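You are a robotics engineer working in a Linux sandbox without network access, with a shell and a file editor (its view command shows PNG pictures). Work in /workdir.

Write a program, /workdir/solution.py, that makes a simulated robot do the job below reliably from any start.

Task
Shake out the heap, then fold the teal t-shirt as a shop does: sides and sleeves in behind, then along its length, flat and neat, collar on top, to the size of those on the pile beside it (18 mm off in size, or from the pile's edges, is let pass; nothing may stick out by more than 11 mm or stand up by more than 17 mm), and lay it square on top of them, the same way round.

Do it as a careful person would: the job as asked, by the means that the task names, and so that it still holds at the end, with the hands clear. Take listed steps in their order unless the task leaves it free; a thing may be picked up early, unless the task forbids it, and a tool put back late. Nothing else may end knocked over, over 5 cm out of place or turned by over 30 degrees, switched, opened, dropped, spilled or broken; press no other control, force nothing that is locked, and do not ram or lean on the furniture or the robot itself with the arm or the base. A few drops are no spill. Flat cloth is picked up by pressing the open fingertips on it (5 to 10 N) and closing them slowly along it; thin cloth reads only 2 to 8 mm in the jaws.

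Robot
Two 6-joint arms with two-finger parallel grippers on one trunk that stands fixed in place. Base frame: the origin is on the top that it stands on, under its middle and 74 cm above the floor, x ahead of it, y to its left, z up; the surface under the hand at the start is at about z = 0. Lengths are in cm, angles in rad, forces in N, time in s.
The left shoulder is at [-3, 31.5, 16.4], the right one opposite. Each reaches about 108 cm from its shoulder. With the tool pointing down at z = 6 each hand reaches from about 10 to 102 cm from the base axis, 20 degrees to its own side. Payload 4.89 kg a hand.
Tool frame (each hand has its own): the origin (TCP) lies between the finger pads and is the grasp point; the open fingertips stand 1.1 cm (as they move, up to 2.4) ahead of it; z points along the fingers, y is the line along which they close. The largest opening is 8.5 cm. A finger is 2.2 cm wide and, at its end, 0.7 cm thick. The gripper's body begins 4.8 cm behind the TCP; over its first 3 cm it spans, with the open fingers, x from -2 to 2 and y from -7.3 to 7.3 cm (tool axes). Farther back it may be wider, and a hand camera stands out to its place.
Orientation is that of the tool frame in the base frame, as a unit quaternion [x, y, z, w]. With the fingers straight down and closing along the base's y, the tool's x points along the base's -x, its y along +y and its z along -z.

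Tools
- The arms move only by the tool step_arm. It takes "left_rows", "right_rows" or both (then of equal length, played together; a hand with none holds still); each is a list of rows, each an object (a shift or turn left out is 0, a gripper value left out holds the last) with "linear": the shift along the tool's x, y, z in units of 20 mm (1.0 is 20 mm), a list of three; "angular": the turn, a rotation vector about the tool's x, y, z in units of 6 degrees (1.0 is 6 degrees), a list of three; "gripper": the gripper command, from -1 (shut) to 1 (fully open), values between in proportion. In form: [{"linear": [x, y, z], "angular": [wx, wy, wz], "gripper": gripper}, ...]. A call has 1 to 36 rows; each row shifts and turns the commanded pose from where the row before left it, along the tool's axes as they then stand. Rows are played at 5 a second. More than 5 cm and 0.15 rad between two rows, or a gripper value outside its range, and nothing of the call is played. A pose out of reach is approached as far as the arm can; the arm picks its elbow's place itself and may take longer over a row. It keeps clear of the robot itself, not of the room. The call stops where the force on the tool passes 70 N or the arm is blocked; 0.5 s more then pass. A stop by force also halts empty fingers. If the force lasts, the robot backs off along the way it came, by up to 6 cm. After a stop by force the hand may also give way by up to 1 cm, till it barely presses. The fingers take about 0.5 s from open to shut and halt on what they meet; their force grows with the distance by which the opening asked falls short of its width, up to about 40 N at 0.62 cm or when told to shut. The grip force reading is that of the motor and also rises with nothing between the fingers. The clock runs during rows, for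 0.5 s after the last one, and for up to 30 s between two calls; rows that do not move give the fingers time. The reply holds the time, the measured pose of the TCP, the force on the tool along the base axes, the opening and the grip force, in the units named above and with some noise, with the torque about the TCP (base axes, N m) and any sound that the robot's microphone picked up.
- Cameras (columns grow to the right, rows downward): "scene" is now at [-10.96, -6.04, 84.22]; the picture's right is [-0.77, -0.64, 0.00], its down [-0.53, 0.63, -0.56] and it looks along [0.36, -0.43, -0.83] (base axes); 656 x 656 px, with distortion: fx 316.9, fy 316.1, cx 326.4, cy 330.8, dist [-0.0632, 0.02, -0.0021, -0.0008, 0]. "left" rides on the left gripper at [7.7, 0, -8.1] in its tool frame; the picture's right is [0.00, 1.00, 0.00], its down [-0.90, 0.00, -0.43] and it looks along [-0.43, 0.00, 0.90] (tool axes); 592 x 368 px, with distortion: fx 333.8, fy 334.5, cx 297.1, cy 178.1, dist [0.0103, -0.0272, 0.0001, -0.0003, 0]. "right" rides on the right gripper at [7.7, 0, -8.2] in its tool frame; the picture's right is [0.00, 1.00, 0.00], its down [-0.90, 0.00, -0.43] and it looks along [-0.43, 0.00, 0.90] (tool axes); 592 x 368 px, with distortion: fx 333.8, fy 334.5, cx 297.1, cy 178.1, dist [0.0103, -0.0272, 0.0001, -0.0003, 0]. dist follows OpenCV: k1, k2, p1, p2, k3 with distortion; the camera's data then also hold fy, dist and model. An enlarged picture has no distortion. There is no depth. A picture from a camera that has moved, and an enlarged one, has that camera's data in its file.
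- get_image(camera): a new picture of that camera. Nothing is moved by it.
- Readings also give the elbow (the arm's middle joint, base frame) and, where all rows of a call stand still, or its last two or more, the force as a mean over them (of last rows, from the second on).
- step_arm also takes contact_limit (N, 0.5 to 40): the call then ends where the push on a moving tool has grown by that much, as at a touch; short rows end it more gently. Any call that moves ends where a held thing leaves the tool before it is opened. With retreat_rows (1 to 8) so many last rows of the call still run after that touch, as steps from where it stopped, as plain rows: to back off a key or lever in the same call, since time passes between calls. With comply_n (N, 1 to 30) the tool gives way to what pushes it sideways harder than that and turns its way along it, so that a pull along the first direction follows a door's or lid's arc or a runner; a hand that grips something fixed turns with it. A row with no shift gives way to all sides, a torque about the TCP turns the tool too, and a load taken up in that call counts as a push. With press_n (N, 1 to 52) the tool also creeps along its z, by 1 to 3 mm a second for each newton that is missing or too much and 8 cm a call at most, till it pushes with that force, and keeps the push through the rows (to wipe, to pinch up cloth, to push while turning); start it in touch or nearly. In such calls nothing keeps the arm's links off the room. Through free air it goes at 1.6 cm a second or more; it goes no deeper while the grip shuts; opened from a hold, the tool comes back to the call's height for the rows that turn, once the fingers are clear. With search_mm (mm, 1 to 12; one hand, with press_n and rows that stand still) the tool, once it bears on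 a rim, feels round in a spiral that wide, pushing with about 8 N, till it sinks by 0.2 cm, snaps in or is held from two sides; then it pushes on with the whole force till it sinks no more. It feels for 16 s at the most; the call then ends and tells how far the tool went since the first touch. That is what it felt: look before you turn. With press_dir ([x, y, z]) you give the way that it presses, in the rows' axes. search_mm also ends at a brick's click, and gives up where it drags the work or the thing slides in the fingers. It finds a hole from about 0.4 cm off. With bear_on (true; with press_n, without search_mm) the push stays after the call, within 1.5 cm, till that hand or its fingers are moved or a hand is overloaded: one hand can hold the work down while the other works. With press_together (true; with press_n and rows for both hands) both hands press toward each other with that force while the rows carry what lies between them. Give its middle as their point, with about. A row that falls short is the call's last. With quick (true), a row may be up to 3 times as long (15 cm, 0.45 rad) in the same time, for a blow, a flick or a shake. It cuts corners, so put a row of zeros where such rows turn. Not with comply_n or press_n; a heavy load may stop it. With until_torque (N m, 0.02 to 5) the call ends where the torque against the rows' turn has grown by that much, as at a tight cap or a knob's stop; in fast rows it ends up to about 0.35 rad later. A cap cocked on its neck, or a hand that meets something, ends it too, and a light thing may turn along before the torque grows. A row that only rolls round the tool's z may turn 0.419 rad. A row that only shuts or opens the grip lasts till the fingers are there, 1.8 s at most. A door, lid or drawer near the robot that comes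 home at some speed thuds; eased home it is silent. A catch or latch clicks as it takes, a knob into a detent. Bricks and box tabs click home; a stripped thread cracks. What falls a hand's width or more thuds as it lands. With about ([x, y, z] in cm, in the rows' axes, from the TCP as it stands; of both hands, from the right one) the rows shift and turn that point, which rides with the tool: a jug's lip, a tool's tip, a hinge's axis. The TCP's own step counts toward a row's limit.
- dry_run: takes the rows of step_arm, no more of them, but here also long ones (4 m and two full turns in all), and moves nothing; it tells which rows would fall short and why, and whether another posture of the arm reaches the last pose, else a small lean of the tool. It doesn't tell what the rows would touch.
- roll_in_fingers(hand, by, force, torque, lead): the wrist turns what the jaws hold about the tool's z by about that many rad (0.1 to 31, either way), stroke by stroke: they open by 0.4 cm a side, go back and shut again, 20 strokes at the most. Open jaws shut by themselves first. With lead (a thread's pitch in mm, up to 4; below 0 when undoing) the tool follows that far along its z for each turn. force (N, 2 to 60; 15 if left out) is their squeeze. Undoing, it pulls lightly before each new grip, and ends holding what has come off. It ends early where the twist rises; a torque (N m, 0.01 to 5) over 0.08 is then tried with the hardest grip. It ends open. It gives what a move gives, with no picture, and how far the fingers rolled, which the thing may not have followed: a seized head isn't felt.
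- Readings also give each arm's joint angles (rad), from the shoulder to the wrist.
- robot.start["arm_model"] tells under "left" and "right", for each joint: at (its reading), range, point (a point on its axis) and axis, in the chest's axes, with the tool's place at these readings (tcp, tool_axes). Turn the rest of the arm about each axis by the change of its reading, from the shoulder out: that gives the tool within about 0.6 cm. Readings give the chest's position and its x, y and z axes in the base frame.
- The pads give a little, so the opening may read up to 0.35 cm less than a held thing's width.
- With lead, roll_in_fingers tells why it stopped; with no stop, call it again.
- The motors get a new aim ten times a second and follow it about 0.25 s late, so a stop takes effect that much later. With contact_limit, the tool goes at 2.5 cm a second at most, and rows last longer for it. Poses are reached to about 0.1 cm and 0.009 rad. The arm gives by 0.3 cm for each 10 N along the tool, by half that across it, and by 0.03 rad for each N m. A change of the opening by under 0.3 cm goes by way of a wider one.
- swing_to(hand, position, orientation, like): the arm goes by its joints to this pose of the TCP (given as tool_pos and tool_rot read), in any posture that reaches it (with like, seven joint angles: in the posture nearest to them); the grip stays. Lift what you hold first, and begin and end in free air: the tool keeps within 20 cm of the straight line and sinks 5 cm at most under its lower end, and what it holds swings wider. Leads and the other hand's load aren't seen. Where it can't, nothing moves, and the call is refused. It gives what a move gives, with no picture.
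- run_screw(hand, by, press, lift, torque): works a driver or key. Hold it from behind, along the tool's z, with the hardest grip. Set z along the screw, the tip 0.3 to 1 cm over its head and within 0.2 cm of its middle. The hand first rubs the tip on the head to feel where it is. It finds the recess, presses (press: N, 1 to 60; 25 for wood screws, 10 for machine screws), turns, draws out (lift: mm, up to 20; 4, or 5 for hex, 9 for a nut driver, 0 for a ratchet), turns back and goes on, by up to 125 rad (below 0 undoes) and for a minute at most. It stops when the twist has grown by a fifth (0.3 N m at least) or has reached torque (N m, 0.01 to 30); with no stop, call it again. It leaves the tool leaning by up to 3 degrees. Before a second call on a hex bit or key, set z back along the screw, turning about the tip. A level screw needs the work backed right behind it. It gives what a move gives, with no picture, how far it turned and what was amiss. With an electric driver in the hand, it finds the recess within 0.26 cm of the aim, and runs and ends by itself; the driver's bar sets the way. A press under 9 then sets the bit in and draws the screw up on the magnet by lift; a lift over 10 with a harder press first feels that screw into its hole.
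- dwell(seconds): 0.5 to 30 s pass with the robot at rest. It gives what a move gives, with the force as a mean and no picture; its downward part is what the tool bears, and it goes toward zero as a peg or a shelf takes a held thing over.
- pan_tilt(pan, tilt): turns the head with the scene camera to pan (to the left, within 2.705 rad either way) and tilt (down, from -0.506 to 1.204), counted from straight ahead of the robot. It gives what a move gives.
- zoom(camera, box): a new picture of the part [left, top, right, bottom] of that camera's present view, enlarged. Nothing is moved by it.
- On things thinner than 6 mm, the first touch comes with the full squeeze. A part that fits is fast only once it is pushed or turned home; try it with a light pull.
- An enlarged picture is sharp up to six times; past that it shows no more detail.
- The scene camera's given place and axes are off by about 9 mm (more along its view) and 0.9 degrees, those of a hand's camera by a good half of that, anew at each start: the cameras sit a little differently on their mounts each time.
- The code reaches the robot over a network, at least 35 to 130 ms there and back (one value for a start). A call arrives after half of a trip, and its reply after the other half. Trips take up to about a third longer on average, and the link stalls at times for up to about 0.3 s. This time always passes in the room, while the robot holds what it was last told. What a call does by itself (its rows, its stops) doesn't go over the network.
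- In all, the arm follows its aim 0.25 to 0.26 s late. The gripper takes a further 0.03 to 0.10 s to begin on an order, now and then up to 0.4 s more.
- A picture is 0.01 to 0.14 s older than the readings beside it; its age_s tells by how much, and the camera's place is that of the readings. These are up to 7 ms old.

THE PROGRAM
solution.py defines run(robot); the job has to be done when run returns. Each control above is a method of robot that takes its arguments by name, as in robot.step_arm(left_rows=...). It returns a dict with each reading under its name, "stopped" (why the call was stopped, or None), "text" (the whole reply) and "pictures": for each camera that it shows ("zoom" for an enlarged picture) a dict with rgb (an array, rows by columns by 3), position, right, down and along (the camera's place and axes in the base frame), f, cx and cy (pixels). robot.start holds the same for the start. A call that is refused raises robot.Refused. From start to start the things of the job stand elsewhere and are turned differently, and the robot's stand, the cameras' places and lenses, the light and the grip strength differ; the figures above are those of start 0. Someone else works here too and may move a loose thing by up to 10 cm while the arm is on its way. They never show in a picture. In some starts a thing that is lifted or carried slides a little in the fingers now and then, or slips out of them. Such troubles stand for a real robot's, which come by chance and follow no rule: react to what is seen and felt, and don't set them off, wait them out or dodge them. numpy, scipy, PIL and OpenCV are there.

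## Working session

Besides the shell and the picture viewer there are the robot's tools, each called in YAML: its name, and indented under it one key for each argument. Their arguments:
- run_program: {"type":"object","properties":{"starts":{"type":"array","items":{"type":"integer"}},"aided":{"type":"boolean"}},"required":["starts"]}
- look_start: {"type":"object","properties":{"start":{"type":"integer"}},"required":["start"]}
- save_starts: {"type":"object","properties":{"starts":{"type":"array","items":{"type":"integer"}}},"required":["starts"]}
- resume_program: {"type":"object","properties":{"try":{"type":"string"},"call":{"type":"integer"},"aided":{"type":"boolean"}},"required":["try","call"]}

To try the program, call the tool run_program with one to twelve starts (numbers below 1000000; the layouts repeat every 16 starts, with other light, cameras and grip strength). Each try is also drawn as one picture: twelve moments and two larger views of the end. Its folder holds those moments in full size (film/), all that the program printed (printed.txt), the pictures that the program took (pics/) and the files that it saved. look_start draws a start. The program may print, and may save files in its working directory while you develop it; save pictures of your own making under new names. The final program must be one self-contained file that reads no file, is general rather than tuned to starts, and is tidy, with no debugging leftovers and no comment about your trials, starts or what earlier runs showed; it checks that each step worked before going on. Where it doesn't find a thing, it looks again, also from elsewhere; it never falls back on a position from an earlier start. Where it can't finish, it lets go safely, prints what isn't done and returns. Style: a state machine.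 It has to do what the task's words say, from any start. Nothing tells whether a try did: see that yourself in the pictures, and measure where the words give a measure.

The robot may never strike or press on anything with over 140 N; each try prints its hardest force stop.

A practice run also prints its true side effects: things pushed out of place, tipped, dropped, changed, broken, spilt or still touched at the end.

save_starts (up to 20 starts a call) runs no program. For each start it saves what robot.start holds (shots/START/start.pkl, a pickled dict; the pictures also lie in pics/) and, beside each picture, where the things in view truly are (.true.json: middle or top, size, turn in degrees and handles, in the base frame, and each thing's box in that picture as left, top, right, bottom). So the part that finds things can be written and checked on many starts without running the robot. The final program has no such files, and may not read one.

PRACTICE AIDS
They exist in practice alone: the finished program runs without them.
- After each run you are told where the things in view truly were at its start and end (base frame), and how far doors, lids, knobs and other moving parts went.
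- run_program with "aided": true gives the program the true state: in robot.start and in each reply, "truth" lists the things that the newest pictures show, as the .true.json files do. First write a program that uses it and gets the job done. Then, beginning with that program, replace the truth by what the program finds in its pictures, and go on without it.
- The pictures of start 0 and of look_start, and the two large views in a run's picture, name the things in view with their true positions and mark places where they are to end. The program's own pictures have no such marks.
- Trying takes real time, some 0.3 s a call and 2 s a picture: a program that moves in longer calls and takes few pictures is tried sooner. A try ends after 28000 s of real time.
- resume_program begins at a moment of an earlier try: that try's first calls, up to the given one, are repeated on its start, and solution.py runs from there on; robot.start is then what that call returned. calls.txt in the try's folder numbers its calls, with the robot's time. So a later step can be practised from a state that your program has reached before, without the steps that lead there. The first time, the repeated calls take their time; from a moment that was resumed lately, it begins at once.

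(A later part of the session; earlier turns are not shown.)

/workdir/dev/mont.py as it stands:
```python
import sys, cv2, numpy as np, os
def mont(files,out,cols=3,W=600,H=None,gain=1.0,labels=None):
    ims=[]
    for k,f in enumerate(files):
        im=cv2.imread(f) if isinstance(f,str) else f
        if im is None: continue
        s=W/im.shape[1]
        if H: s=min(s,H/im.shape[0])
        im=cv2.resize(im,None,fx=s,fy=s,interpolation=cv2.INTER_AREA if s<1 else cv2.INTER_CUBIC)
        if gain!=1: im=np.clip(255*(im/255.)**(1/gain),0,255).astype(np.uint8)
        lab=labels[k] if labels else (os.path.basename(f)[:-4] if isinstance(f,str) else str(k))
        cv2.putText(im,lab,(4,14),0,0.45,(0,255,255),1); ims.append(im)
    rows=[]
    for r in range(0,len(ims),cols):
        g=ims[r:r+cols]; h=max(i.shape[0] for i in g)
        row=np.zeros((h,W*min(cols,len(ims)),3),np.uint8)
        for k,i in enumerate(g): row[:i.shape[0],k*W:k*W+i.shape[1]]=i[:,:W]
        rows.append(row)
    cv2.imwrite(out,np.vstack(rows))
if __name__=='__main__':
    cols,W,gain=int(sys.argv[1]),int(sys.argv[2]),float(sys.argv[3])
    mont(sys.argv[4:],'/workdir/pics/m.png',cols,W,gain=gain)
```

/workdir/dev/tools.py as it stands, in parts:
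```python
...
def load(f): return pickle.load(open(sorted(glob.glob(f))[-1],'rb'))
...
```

View /workdir/pics/m.png

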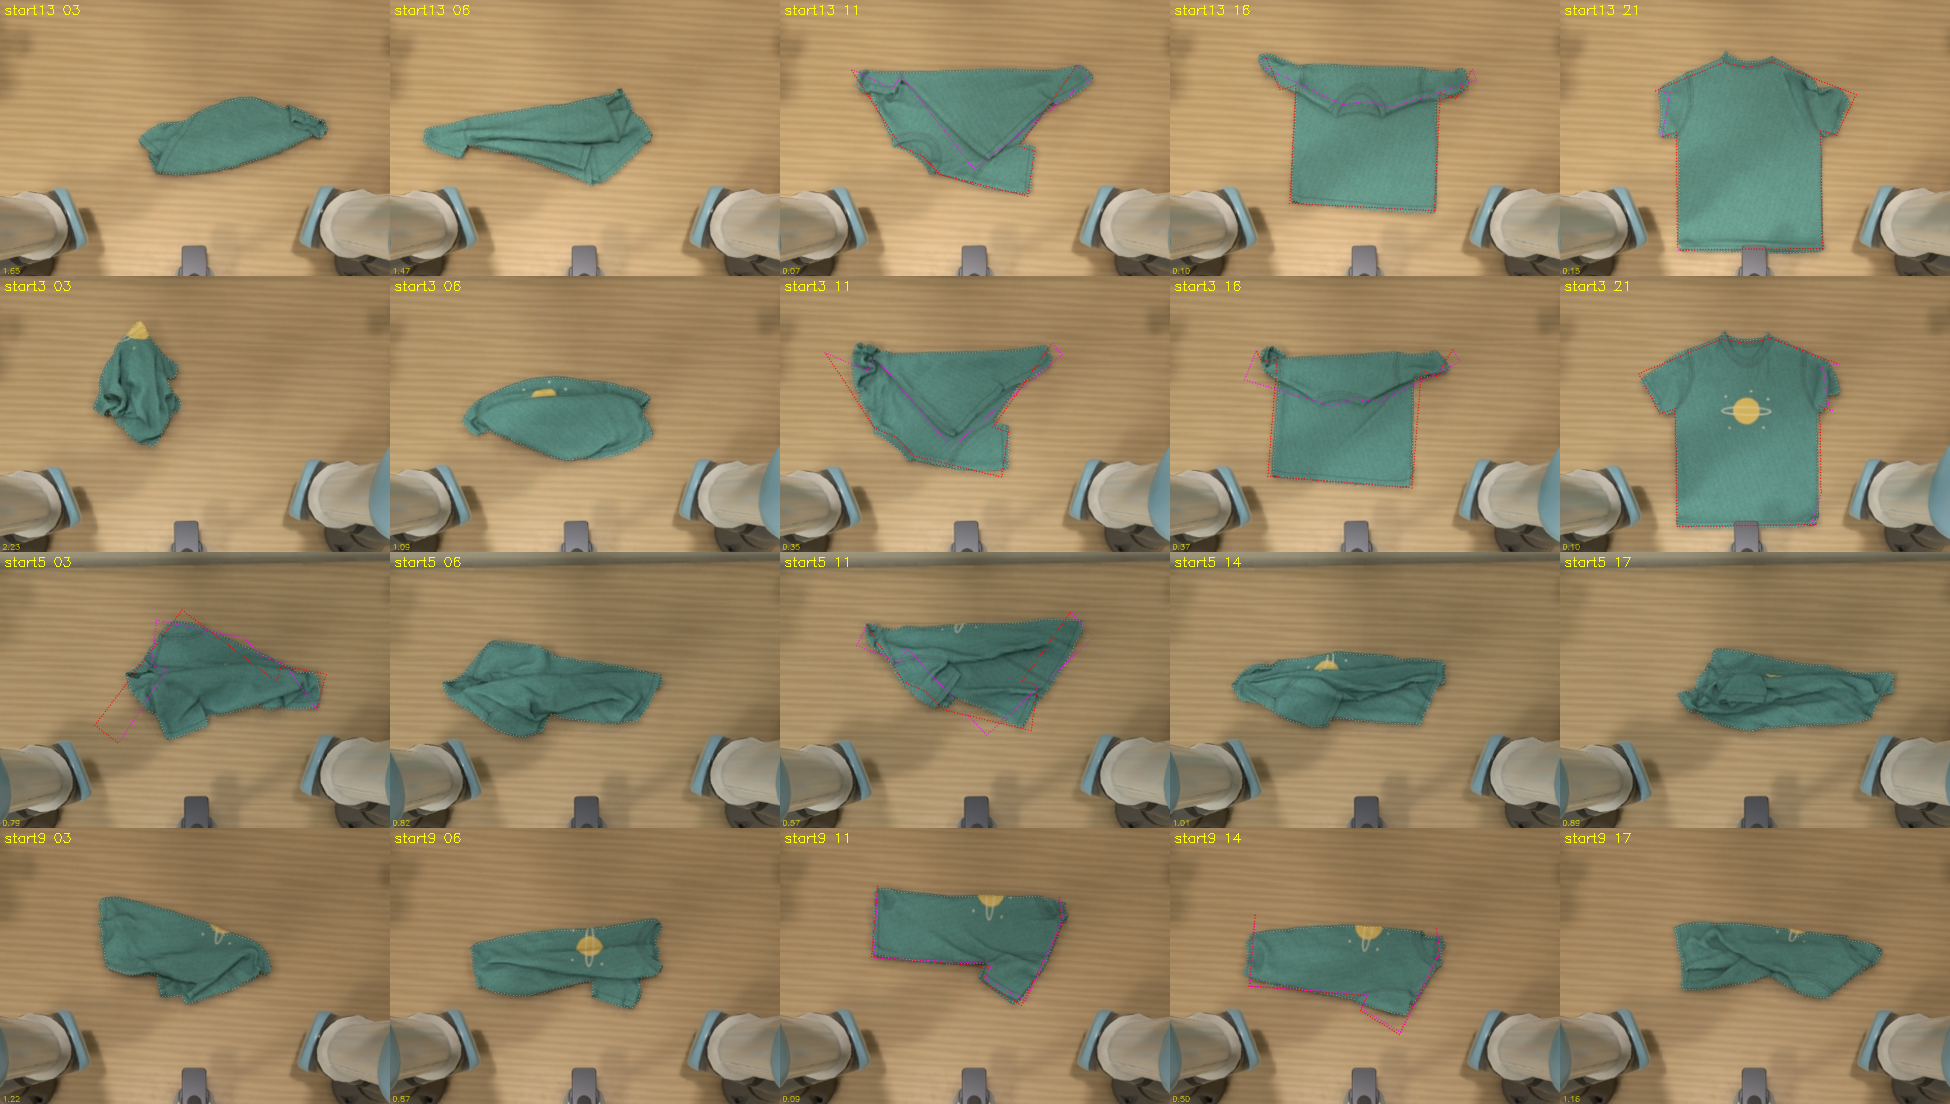

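```bash
cd /workdir; for d in runs/007*; do echo $d; grep -E "above|pinched" $d/log.txt | awk '{print}' | cut -c1-150; done; cat dev/e4.py; ls runs/007_start13/film runs/007_start13/pics | head -70 | tr '\n' ' '
```

```text
runs/007_start13
#5 above t 6.2 r23 | 44.1 39.8 42.2 F 0.1 0.1 0.8 o8.51 g0 | 26.8 -24.4 3.1 F -0.3 0.3 1.6 o5.51 g1
#6 pinched t 14.0 r216 | 44.1 39.8 42.2 F 0.1 0.9 0.4 o8.51 g0 | 26.9 -24.4 2.8 F 1.0 -0.5 5.9 o0.34 g9
#14 above t 29.6 r355 | 35.4 11.2 2.9 F 0.0 0.7 0.7 o5.49 g0 | 43.8 -39.8 41.8 F 1.0 -0.3 0.6 o5.48 g0
#15 pinched t 37.9 r449 | 35.4 11.2 2.7 F -1.0 -1.1 6.4 o0.4 g5 | 43.8 -39.8 41.8 F -0.7 -0.3 -0.1 o5.48 g0
#24 above t 52.9 r583 | 36.3 37.3 2.5 F 0.5 0.2 1.0 o5.0 g0 | 36.0 -15.0 2.5 F -0.3 0.0 1.4 o5.04 g1
#25 pinched t 60.6 r686 | 36.3 37.3 2.7 F -1.0 -1.3 7.1 o0.43 g5 | 36.0 -14.9 2.7 F 0.4 1.6 7.4 o0.41 g12
#38 above t 79.8 r824 | 49.9 26.7 2.8 F 0.5 -0.6 0.6 o5.03 g1 | 24.8 -12.8 2.6 F -0.1 0.0 0.4 o5.0 g0
#39 pinched t 87.2 r1057 | 49.9 26.6 2.9 F 0.0 -1.7 7.1 o0.35 g9 | 24.9 -12.8 2.6 F 1.7 1.7 4.7 o0.35 g11
#52 above t 106.9 r1227 | 21.5 15.4 2.7 F 0.6 0.3 0.6 o5.06 g0 | 18.9 -15.5 2.9 F 0.0 0.3 -0.1 o5.04 g0
#53 pinched t 114.5 r1296 | 21.5 15.4 2.7 F 0.3 -0.4 3.0 o0.43 g7 | 18.9 -15.4 2.7 F -0.9 -0.3 3.6 o0.35 g31
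#66 above t 135.2 r1446 | 10.4 -15.3 13.8 F 0.4 0.1 0.0 o5.0 g0 | 43.4 -21.2 12.7 F -0.1 -0.6 0.0 o5.05 g0
#67 pinched t 137.3 r1448 | 10.3 -15.2 12.8 F -0.5 0.4 0.6 o0.0 g22 | 43.4 -21.2 11.8 F 0.3 0.7 -0.6 o0.0 g25
runs/007_start3
#5 above t 7.3 r36 | 44.2 39.7 42.0 F 0.6 -1.2 -0.6 o8.52 g0 | 36.3 -20.2 3.4 F 0.2 0.6 5.6 o5.56 g0
#6 pinched t 14.8 r245 | 44.2 39.7 42.0 F -0.1 0.1 0.8 o8.52 g0 | 36.2 -20.3 3.5 F 0.6 -0.5 6.8 o0.25 g3
#14 above t 29.8 r345 | 38.8 19.5 2.8 F -0.5 -0.4 7.1 o5.49 g1 | 43.8 -40.0 41.7 F -0.5 0.3 0.4 o5.52 g0
#15 pinched t 33.5 r401 | 38.9 19.5 3.1 F 0.6 0.7 7.0 o0.45 g21 | 43.8 -40.0 41.7 F 0.8 0.0 0.1 o5.52 g0
#24 above t 48.9 r556 | 34.8 25.0 2.6 F -1.5 0.6 7.0 o5.05 g1 | 30.8 -18.4 2.6 F -0.6 -0.2 1.3 o5.06 g0
#25 pinched t 56.5 r653 | 34.8 25.0 3.0 F 0.1 -3.0 7.0 o0.42 g21 | 30.9 -18.3 2.7 F 1.0 2.7 6.6 o0.47 g4
#38 above t 76.0 r814 | 47.5 25.0 2.9 F -1.1 1.1 1.7 o4.98 g0 | 24.8 -9.5 2.7 F -0.4 -0.8 0.0 o5.05 g0
#39 pinched t 84.8 r930 | 47.5 25.0 2.9 F 1.5 -0.1 8.2 o0.39 g21 | 24.8 -9.5 2.6 F 1.3 -0.1 9.6 o0.3 g21
#52 above t 103.8 r1095 | 22.0 18.7 2.7 F 0.2 0.4 0.5 o5.03 g0 | 19.6 -12.0 2.8 F -0.8 -0.6 0.2 o5.05 g0
#53 pinched t 107.4 r1126 | 22.0 18.8 2.6 F 0.5 -0.3 7.3 o0.4 g21 | 19.6 -12.0 2.6 F -1.6 0.2 8.9 o0.34 g21
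#66 above t 129.1 r1278 | 43.6 23.7 2.8 F 0.2 -0.2 0.1 o5.05 g0 | 11.0 15.1 2.6 F -0.2 -1.0 0.9 o5.03 g0
#67 pinched t 134.7 r1327 | 43.6 23.6 2.6 F 0.8 1.4 6.3 o0.34 g21 | 11.0 15.2 2.6 F 0.5 -0.9 5.6 o0.37 g21
runs/007_start5
#5 above t 6.0 r37 | 43.7 39.9 42.2 F 0.0 -0.5 -0.8 o8.53 g0 | 33.3 -36.4 3.3 F 0.9 -0.2 1.1 o5.52 g0
#6 pinched t 14.0 r228 | 43.7 39.9 42.2 F 0.0 0.6 -0.3 o8.53 g0 | 33.4 -36.4 3.1 F -0.6 -0.7 6.5 o0.35 g5
#14 above t 29.6 r356 | 37.7 15.0 3.0 F -0.3 -0.4 0.0 o5.53 g0 | 43.8 -40.3 42.1 F 1.3 0.2 -0.5 o5.57 g0
#15 pinched t 37.6 r435 | 37.7 14.9 2.6 F -0.7 1.4 6.1 o0.33 g7 | 43.8 -40.3 42.1 F 0.8 -0.1 -0.2 o5.57 g0
#24 above t 53.3 r556 | 36.3 33.3 2.4 F 0.2 -0.7 3.5 o5.0 g1 | 37.3 -18.1 2.7 F 0.3 -0.1 -0.7 o5.07 g0
#25 pinched t 61.5 r648 | 36.4 33.3 2.7 F 0.9 -1.3 6.6 o0.25 g16 | 37.3 -18.1 2.8 F -0.1 2.6 4.6 o0.35 g37
#37 above t 81.4 r778 | 49.4 25.6 2.7 F 0.5 -0.4 0.2 o5.54 g0 | 43.7 -40.5 42.1 F 0.9 -0.2 -1.0 o5.54 g0
#38 pinched t 88.8 r840 | 49.4 25.6 2.8 F -1.4 -0.6 6.9 o0.39 g14 | 43.7 -40.5 42.1 F 0.3 -0.1 -0.6 o5.54 g0
#46 above t 104.0 r963 | 44.1 40.7 42.7 F 0.4 -0.2 0.1 o5.52 g0 | 39.1 -19.2 2.8 F 0.8 -0.2 -0.5 o5.51 g1
#47 pinched t 107.0 r993 | 44.1 40.7 42.7 F -0.1 -0.4 0.8 o5.52 g0 | 39.2 -19.1 2.8 F 0.0 1.3 7.7 o0.4 g36
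#56 above t 122.5 r1106 | 33.8 17.8 2.5 F -0.4 -0.4 2.5 o5.01 g0 | 36.2 -32.8 2.6 F -0.7 -0.1 2.9 o5.05 g1
#57 pinched t 130.1 r1193 | 33.9 17.7 2.8 F -0.8 -3.2 7.3 o0.41 g8 | 36.3 -32.7 2.9 F 0.5 3.1 7.7 o0.67 g11
runs/007_start9
#5 above t 7.6 r28 | 43.9 39.7 42.0 F 0.0 0.1 -0.4 o8.52 g0 | 44.2 -29.9 3.2 F 0.7 0.1 0.6 o5.48 g0
#6 pinched t 11.2 r149 | 43.9 39.7 42.0 F 0.2 -0.7 1.1 o8.52 g0 | 44.2 -29.8 3.0 F -0.9 -0.4 6.0 o0.47 g23
#14 above t 26.3 r305 | 46.4 21.6 2.8 F 0.5 0.2 1.9 o5.56 g0 | 43.3 -39.2 41.5 F -0.3 -0.1 0.0 o5.55 g0
#15 pinched t 29.7 r347 | 46.5 21.6 3.0 F -1.0 0.3 8.1 o0.4 g23 | 43.3 -39.2 41.5 F -0.2 -0.7 0.7 o5.55 g0
#24 above t 45.1 r498 | 37.6 26.6 2.6 F -0.3 1.4 3.2 o5.01 g1 | 38.8 -18.3 2.5 F 1.5 -0.4 1.2 o5.04 g0
#25 pinched t 52.7 r594 | 37.7 26.6 2.9 F 0.3 -3.0 7.3 o0.68 g8 | 38.9 -18.3 2.7 F -0.8 1.6 7.6 o0.3 g3
#37 above t 72.9 r762 | 42.4 23.6 2.8 F -0.5 -0.2 0.0 o5.51 g0 | 43.7 -40.1 41.8 F -0.1 -1.2 -0.1 o5.47 g0
#38 pinched t 76.3 r785 | 42.5 23.7 2.8 F 1.0 0.3 6.7 o0.45 g22 | 43.7 -40.1 41.8 F 0.3 0.4 0.2 o5.47 g0
#46 above t 91.0 r896 | 43.7 40.2 42.1 F -0.6 -0.2 -0.4 o5.55 g0 | 38.9 -19.5 2.6 F -0.1 -0.3 -0.2 o5.53 g0
#47 pinched t 98.6 r985 | 43.7 40.2 42.1 F 0.8 0.3 -0.1 o5.55 g0 | 39.0 -19.4 2.7 F -1.2 -1.0 6.9 o0.37 g5
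#56 above t 113.8 r1099 | 41.8 19.1 2.7 F -0.9 0.5 0.3 o5.04 g0 | 37.5 -31.0 2.5 F 0.0 0.1 0.8 o5.04 g0
#57 pinched t 121.4 r1181 | 41.9 19.0 2.7 F -0.2 -2.4 6.2 o0.28 g5 | 37.5 -30.8 2.7 F -0.9 2.8 7.2 o0.38 g6
def hang_pose(h,y,z): return (np.array([38,y,z]),Rx(-60*SIDE[h])@DOWN)
def shake(b,h,amp=14,times=2):
    p=b.cmd[h][0].copy()
    for k in range(times):
        b.to(**{h:p-[0,0,amp]},step=15).to(n=1,**{h:p-[0,0,amp]}).to(**{h:p},step=15).to(n=1,**{h:p})
def run(robot):
    b=Bot(robot); T=robot.start['truth'][0]; c=np.array(T['centre'])
    var={33.9:0,32.1:1,33.8:2,37.4:3}[round(c[0],1)]; print('variant',var)
    b.call('pan_tilt',pan=0,tilt=0.85)
    b.to(left=([36,35,40],down(0,-25)),right=([c[0],c[1],32],down(0,-25))).go()
    b.pic('right','heap')
    if var==0:
        b.to(right=([c[0]+1,c[1],16],down(0)),gr=6).go()
        b.to(right=[c[0]+1,c[1],8],step=3).to(gr=0,n=3).go(); b.show('top')
    else:
        k=np.array(T['corners'][{1:2,2:3,3:1}[var]]); d=unit((k-c)[:2]); xy=k[:2]-1.5*d; R=down(jaw_yaw(d,0))
        b.to(right=([*xy,16],R),gr=6).go()
        pinch(b,{'right':(xy,R)},6,z=3.2)
    h='right'
    for cyc in range(2):
        o=OTHER[h]; s=SIDE[h]
        p=b.cmd[h][0]
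        b.to(**{h:[p[0],p[1],p[2]+10]}).fast(**{h:hang_pose(h,-s*8,76),o:([36,-s*50,30],down(0,-25))})
        shake(b,h); b.to(n=2,**{h:(None,None)}).go(quick=True); b.show('hang')
        pic=b.pic('scene','hang',box=[150,40,510,440]); P=onplane(pic,pix(teal(pic['rgb'])),38,0); low=P[:,2].min(); Lh=76-low; print('length',Lh)
        y0=-s*20
        b.fast(**{h:hang_pose(h,y0,Lh+1)})
        d=Lh-14 if cyc==0 else min(Lh-14,40)
        b.to(**{h:([38,y0+s*(d+5),Lh-d],down(0))},step=8,turn=0.3,**{o:([36,y0,30],down(0,-25))}).go(quick=True); b.show('laid')
        b.pic('scene','laid',box=[150,180,510,500])
        pic=b.pic(o,'tip'); P=onplane(pic,pix(teal(pic['rgb'])),0.8); P=P[(abs(P[:,0]-38)<25)&(abs(P[:,1])<60)]
        t=-s*P[:,1]; tip=P[t>t.max()-0.7].mean(0); body=P[np.linalg.norm(P-tip,axis=1)<6].mean(0); dd=unit((tip-body)[:2]); print('tip',tip,dd)
        xy=tip[:2]-1.5*dd
        pinch(b,{o:(xy,down(jaw_yaw(dd,0)))},5.5)
        b.pic(o,'grasp')
        if cyc==0:
            b.to(**G(h,8.5),n=2); p=b.cmd[h][0]; b.to(**{h:p+[0,s*3,8]})
            h=o
    # both hands hold: lift, spread, look, lay down
    span=min(Lh-3,70)
    b.to(**{o:b.cmd[o][0]+[0,0,8]})
    b.fast(left=([42,span/2-3,55],Rx(-40)@DOWN),right=([42,-span/2+3,55],Rx(40)@DOWN)).to(left=[42,span/2,55],right=[42,-span/2,55],step=1.5).go(quick=True); b.show('spread')
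    b.pic('scene','spread',box=[120,80,540,440])
    b.fast(left=[50,span/2,36],right=[50,-span/2,36]).to(left=([20,span/2,5],down(0)),right=([20,-span/2,5],down(0)),step=8).to(gl=8.5,gr=8.5,n=3)
    b.to(left=[20,span/2+3,14],right=[20,-span/2-3,14]).fast(left=([36,50,35],down(0,-25)),right=([36,-50,35],down(0,-25))).go(quick=True); b.show('released')
    b.call('pan_tilt',pan=0,tilt=1.1); b.show('pan')
    b.pic('scene','flat',box=[150,120,510,420])
    b.call('dwell',seconds=1); b.show('dwell')
    b.fast(left=([36,0,50],down(0,-25))).go(quick=True); b.show('look'); b.pic('left','flat')
runs/007_start13/film: 00_0s.png 01_14s.png 02_25s.png 03_43s.png 04_61s.png 05_73s.png 06_93s.png 07_105s.png 08_123s.png 09_137s.png 10_155s.png 11_171s.png  runs/007_start13/pics: 000_left.json 000_left.png 000_right.json 000_right.png 000_scene.json 000_scene.png 003_scene.json 003_scene.png 011_zoom.json 011_zoom.png 014_zoom.json 014_zoom.png 016_left.json 016_left.png 023_zoom.json 023_zoom.png 026_zoom.json 026_zoom.png 028_left.json 028_left.png 029_right.json 029_right.png 038_zoom.json 038_zoom.png 041_zoom.json 041_zoom.png 043_zoom.json 043_zoom.png 046_left.json 046_left.png 047_right.json 047_right.png 056_zoom.json 056_zoom.png 059_zoom.json 059_zoom.png 061_zoom.json 061_zoom.png 064_left.json 064_left.png 065_right.json 065_right.png 074_zoom.json 074_zoom.png 076_zoom.json 076_zoom.png 079_zoom.json 079_zoom.png 081_left.json 081_left.png 082_right.json 082_right.png 091_zoom.json 091_zoom.png 093_zoom.json 
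```

```bash
cd /workdir; python3 dev/mont.py 3 640 1.3 runs/007_start13/12_aim.png runs/007_start13/17_aim.png runs/007_start13/19_spread.png runs/007_start13/20_down.png runs/007_start13/26_cal_left_0.png runs/007_start13/30_cal_right_90.png
```

```text
(no output)
```

View /workdir/pics/m.png

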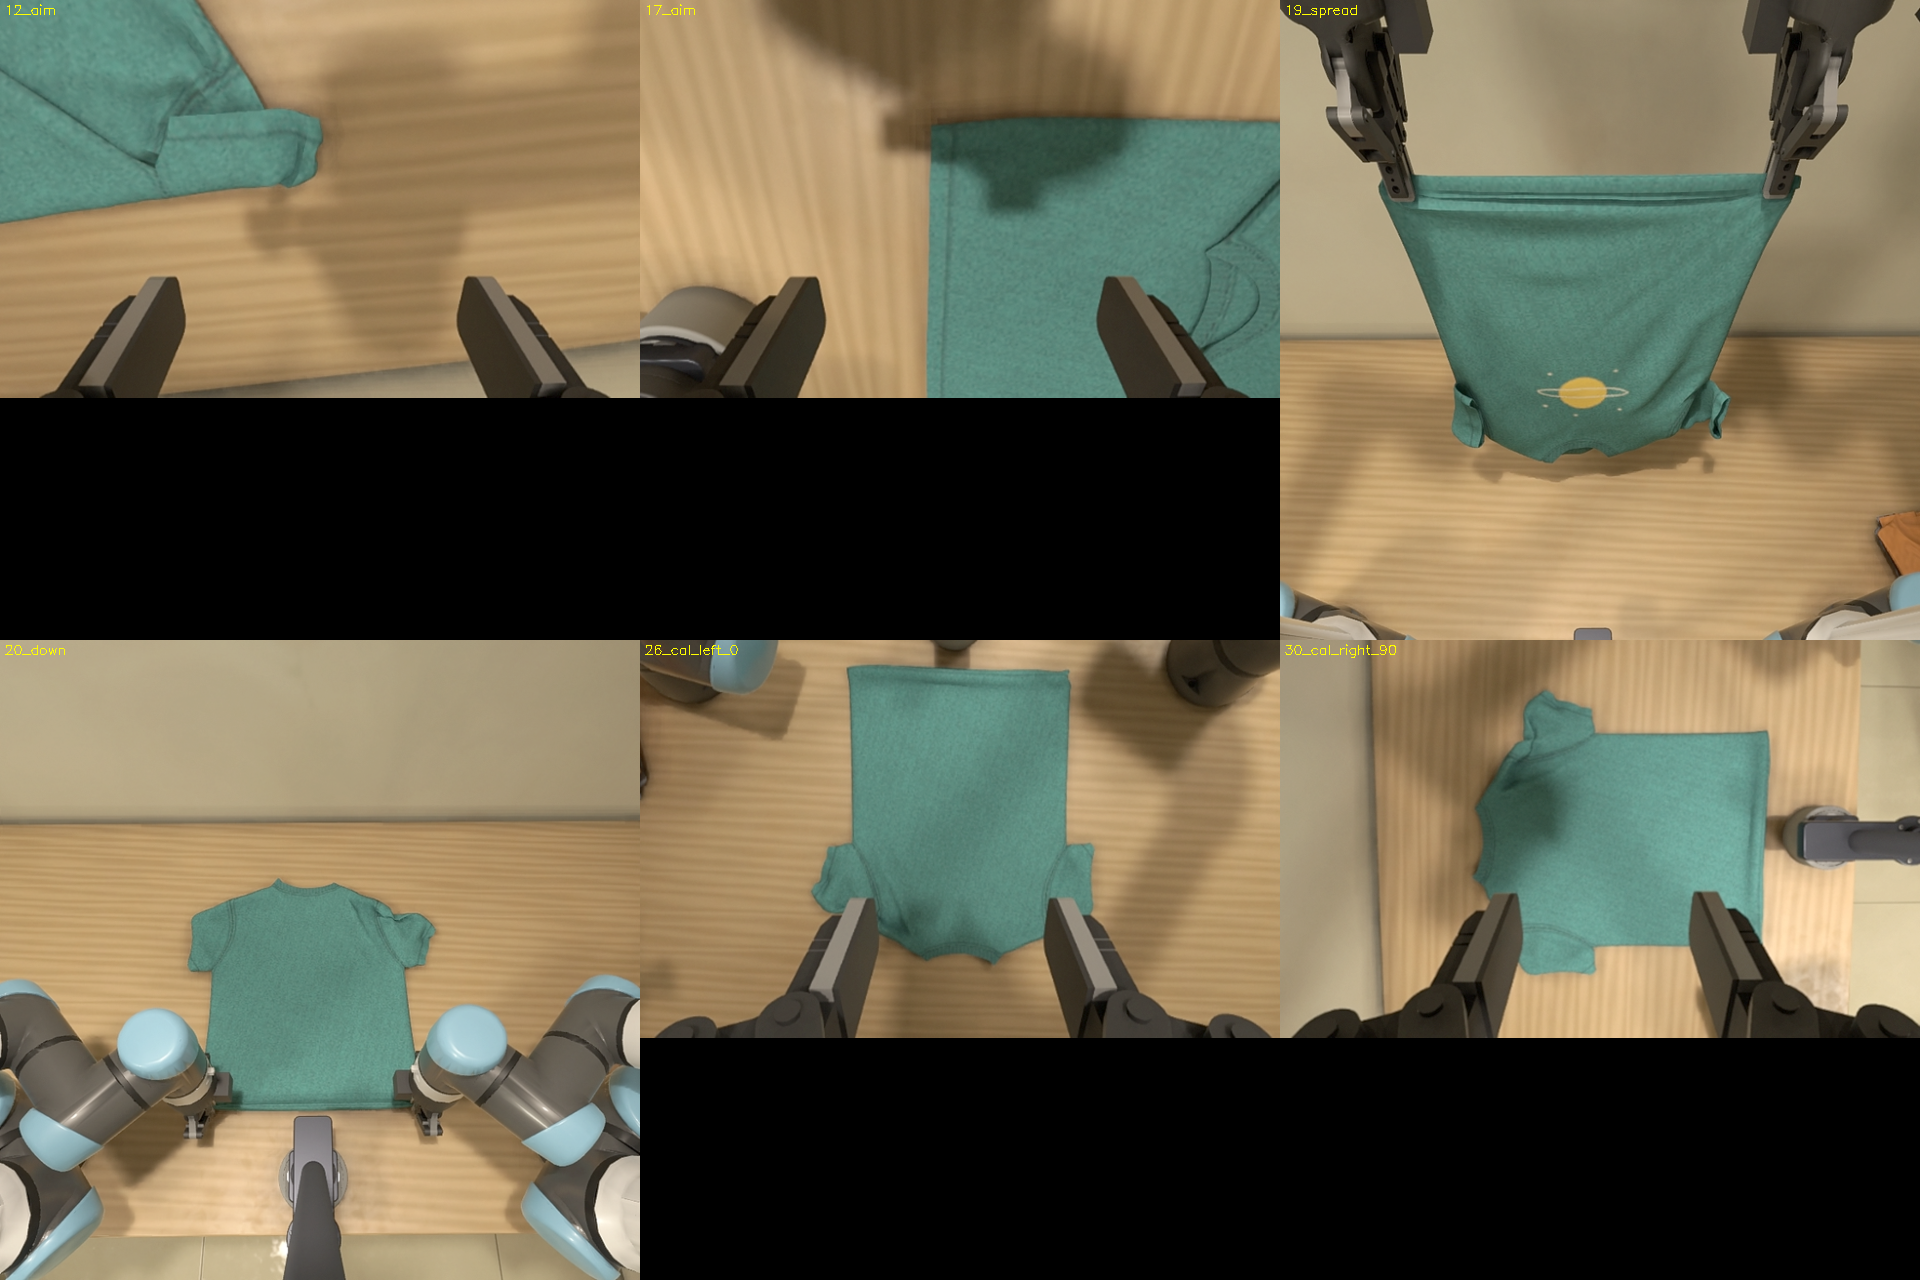

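```bash
cd /workdir; python3 - <<'E'
exec(open('dev/tools.py').read())
import json
for s in range(16):
    T=json.load(open(glob.glob(f'shots/{s}/pics/*scene.true.json')[0]))
    if s==13: print(T)
    T=T if isinstance(T,list) else T.get('things',T)
    print(s,[(t['name'][:8],np.round(t.get('centre',t.get('top',t.get('middle'))),1).tolist(),t.get('yaw_deg',t.get('turn'))) for t in T])
E
```

```text
0 [('teal t-s', [39.0, -39.5, 3.5], None), ('folded o', [20.7, -65.1, 3.1], None), ('folded g', [21.6, -66.2, 1.0], None)]
1 [('teal t-s', [31.0, -33.6, 3.5], None), ('folded o', [19.2, -62.9, 3.1], None), ('folded g', [20.6, -62.9, 1.0], None)]
2 [('teal t-s', [36.0, -33.5, 3.5], None), ('folded o', [17.8, -66.0, 3.1], None), ('folded g', [19.2, -65.8, 1.0], None)]
3 [('teal t-s', [33.9, -27.8, 3.5], None), ('folded o', [23.4, -63.7, 3.1], None), ('folded g', [24.3, -65.1, 1.0], None)]
4 [('teal t-s', [32.7, -47.1, 3.5], None)]
5 [('teal t-s', [32.1, -26.9, 3.5], None)]
6 [('teal t-s', [29.1, -25.7, 3.5], None), ('folded o', [13.1, -64.0, 3.1], None)]
7 [('teal t-s', [38.6, -37.8, 3.5], None), ('folded o', [15.5, -68.5, 3.1], None), ('folded g', [16.8, -68.3, 1.0], None)]
8 [('teal t-s', [36.7, -42.7, 3.5], None), ('folded o', [12.2, -65.8, 3.1], None), ('folded g', [12.9, -67.0, 1.0], None)]
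9 [('teal t-s', [33.8, -27.5, 3.5], None), ('folded o', [22.6, -64.8, 3.1], None), ('folded g', [24.0, -65.1, 1.0], None)]
10 [('teal t-s', [26.3, 2.7, 3.5], None)]
11 [('teal t-s', [26.0, -0.3, 3.5], None)]
12 [('teal t-s', [37.2, -46.7, 3.5], None), ('folded o', [11.4, -75.8, 3.1], None)]
{'time_s': 0.0, 'things': [{'name': 'teal t-shirt', 'centre': [37.4, -28.4, 3.5], 'corners': [[39.6, -19.3, 1.0], [25.5, -23.8, 0.4], [36.5, -38.8, 0.6], [48.7, -32.7, 0.7]], 'top_z': 12.7, 'box': [296, 360, 360, 439]}]}
13 [('teal t-s', [37.4, -28.4, 3.5], None)]
14 [('teal t-s', [28.1, -35.8, 3.5], None)]
15 [('teal t-s', [27.3, -37.7, 3.5], None), ('folded o', [18.5, -72.3, 3.1], None), ('folded g', [19.4, -73.0, 1.0], None)]
```

```bash
cd /workdir; python3 - <<'E'
exec(open('dev/tools.py').read())
import json
for s in range(16):
    seen={}
    for f in glob.glob(f'shots/{s}/pics/*.true.json'):
        for t in json.load(open(f))['things']: seen[t['name']]=t
    print(s,[{k:v for k,v in t.items() if k not in('box',)} for n,t in seen.items() if 'orange' in n])
p=load('runs/007_start13/25_down.pkl'); print(p['truth'])
E
```

```text
0 [{'name': 'folded orange t-shirt', 'centre': [20.7, -65.1, 3.1], 'size': [21.5, 24.4, 2.1], 'yaw': -93.0, 'tilt': 0, 'foot_top_z': [2.1, 4.1]}]
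1 [{'name': 'folded orange t-shirt', 'centre': [19.2, -62.9, 3.1], 'size': [21.5, 24.4, 2.1], 'yaw': -81.0, 'tilt': 0, 'foot_top_z': [2.1, 4.1]}]
2 [{'name': 'folded orange t-shirt', 'centre': [17.8, -66.0, 3.1], 'size': [21.5, 24.4, 2.1], 'yaw': -76.0, 'tilt': 0, 'foot_top_z': [2.1, 4.1]}]
3 [{'name': 'folded orange t-shirt', 'centre': [23.4, -63.7, 3.1], 'size': [21.5, 24.4, 2.1], 'yaw': -96.0, 'tilt': 0, 'foot_top_z': [2.1, 4.1]}]
4 []
5 []
6 [{'name': 'folded orange t-shirt', 'centre': [13.1, -64.0, 3.1], 'size': [21.5, 24.4, 2.1], 'yaw': -88.0, 'tilt': 0, 'foot_top_z': [2.1, 4.1]}]
7 [{'name': 'folded orange t-shirt', 'centre': [15.5, -68.5, 3.1], 'size': [21.5, 24.4, 2.1], 'yaw': -74.0, 'tilt': 0, 'foot_top_z': [2.1, 4.1]}]
8 [{'name': 'folded orange t-shirt', 'centre': [12.2, -65.8, 3.1], 'size': [21.5, 24.4, 2.1], 'yaw': -107.0, 'tilt': 0, 'foot_top_z': [2.1, 4.1]}]
9 [{'name': 'folded orange t-shirt', 'centre': [22.6, -64.8, 3.1], 'size': [21.5, 24.4, 2.1], 'yaw': -85.0, 'tilt': 0, 'foot_top_z': [2.1, 4.1]}]
10 []
11 []
12 [{'name': 'folded orange t-shirt', 'centre': [11.4, -75.8, 3.1], 'size': [21.5, 24.4, 2.1], 'yaw': -94.0, 'tilt': 0, 'foot_top_z': [2.1, 4.1]}]
13 []
14 []
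15 [{'name': 'folded orange t-shirt', 'centre': [18.5, -72.3, 3.1], 'size': [21.5, 24.4, 2.1], 'yaw': -89.0, 'tilt': 0, 'foot_top_z': [2.1, 4.1]}]
[{'name': 'teal t-shirt', 'centre': [32.9, 0.9, 0.4], 'corners': [[48.0, 22.4, 0.8], [8.7, 18.2, 0.7], [8.4, -17.0, 1.3], [47.0, -21.4, 0.8]], 'top_z': 2.7}]
```

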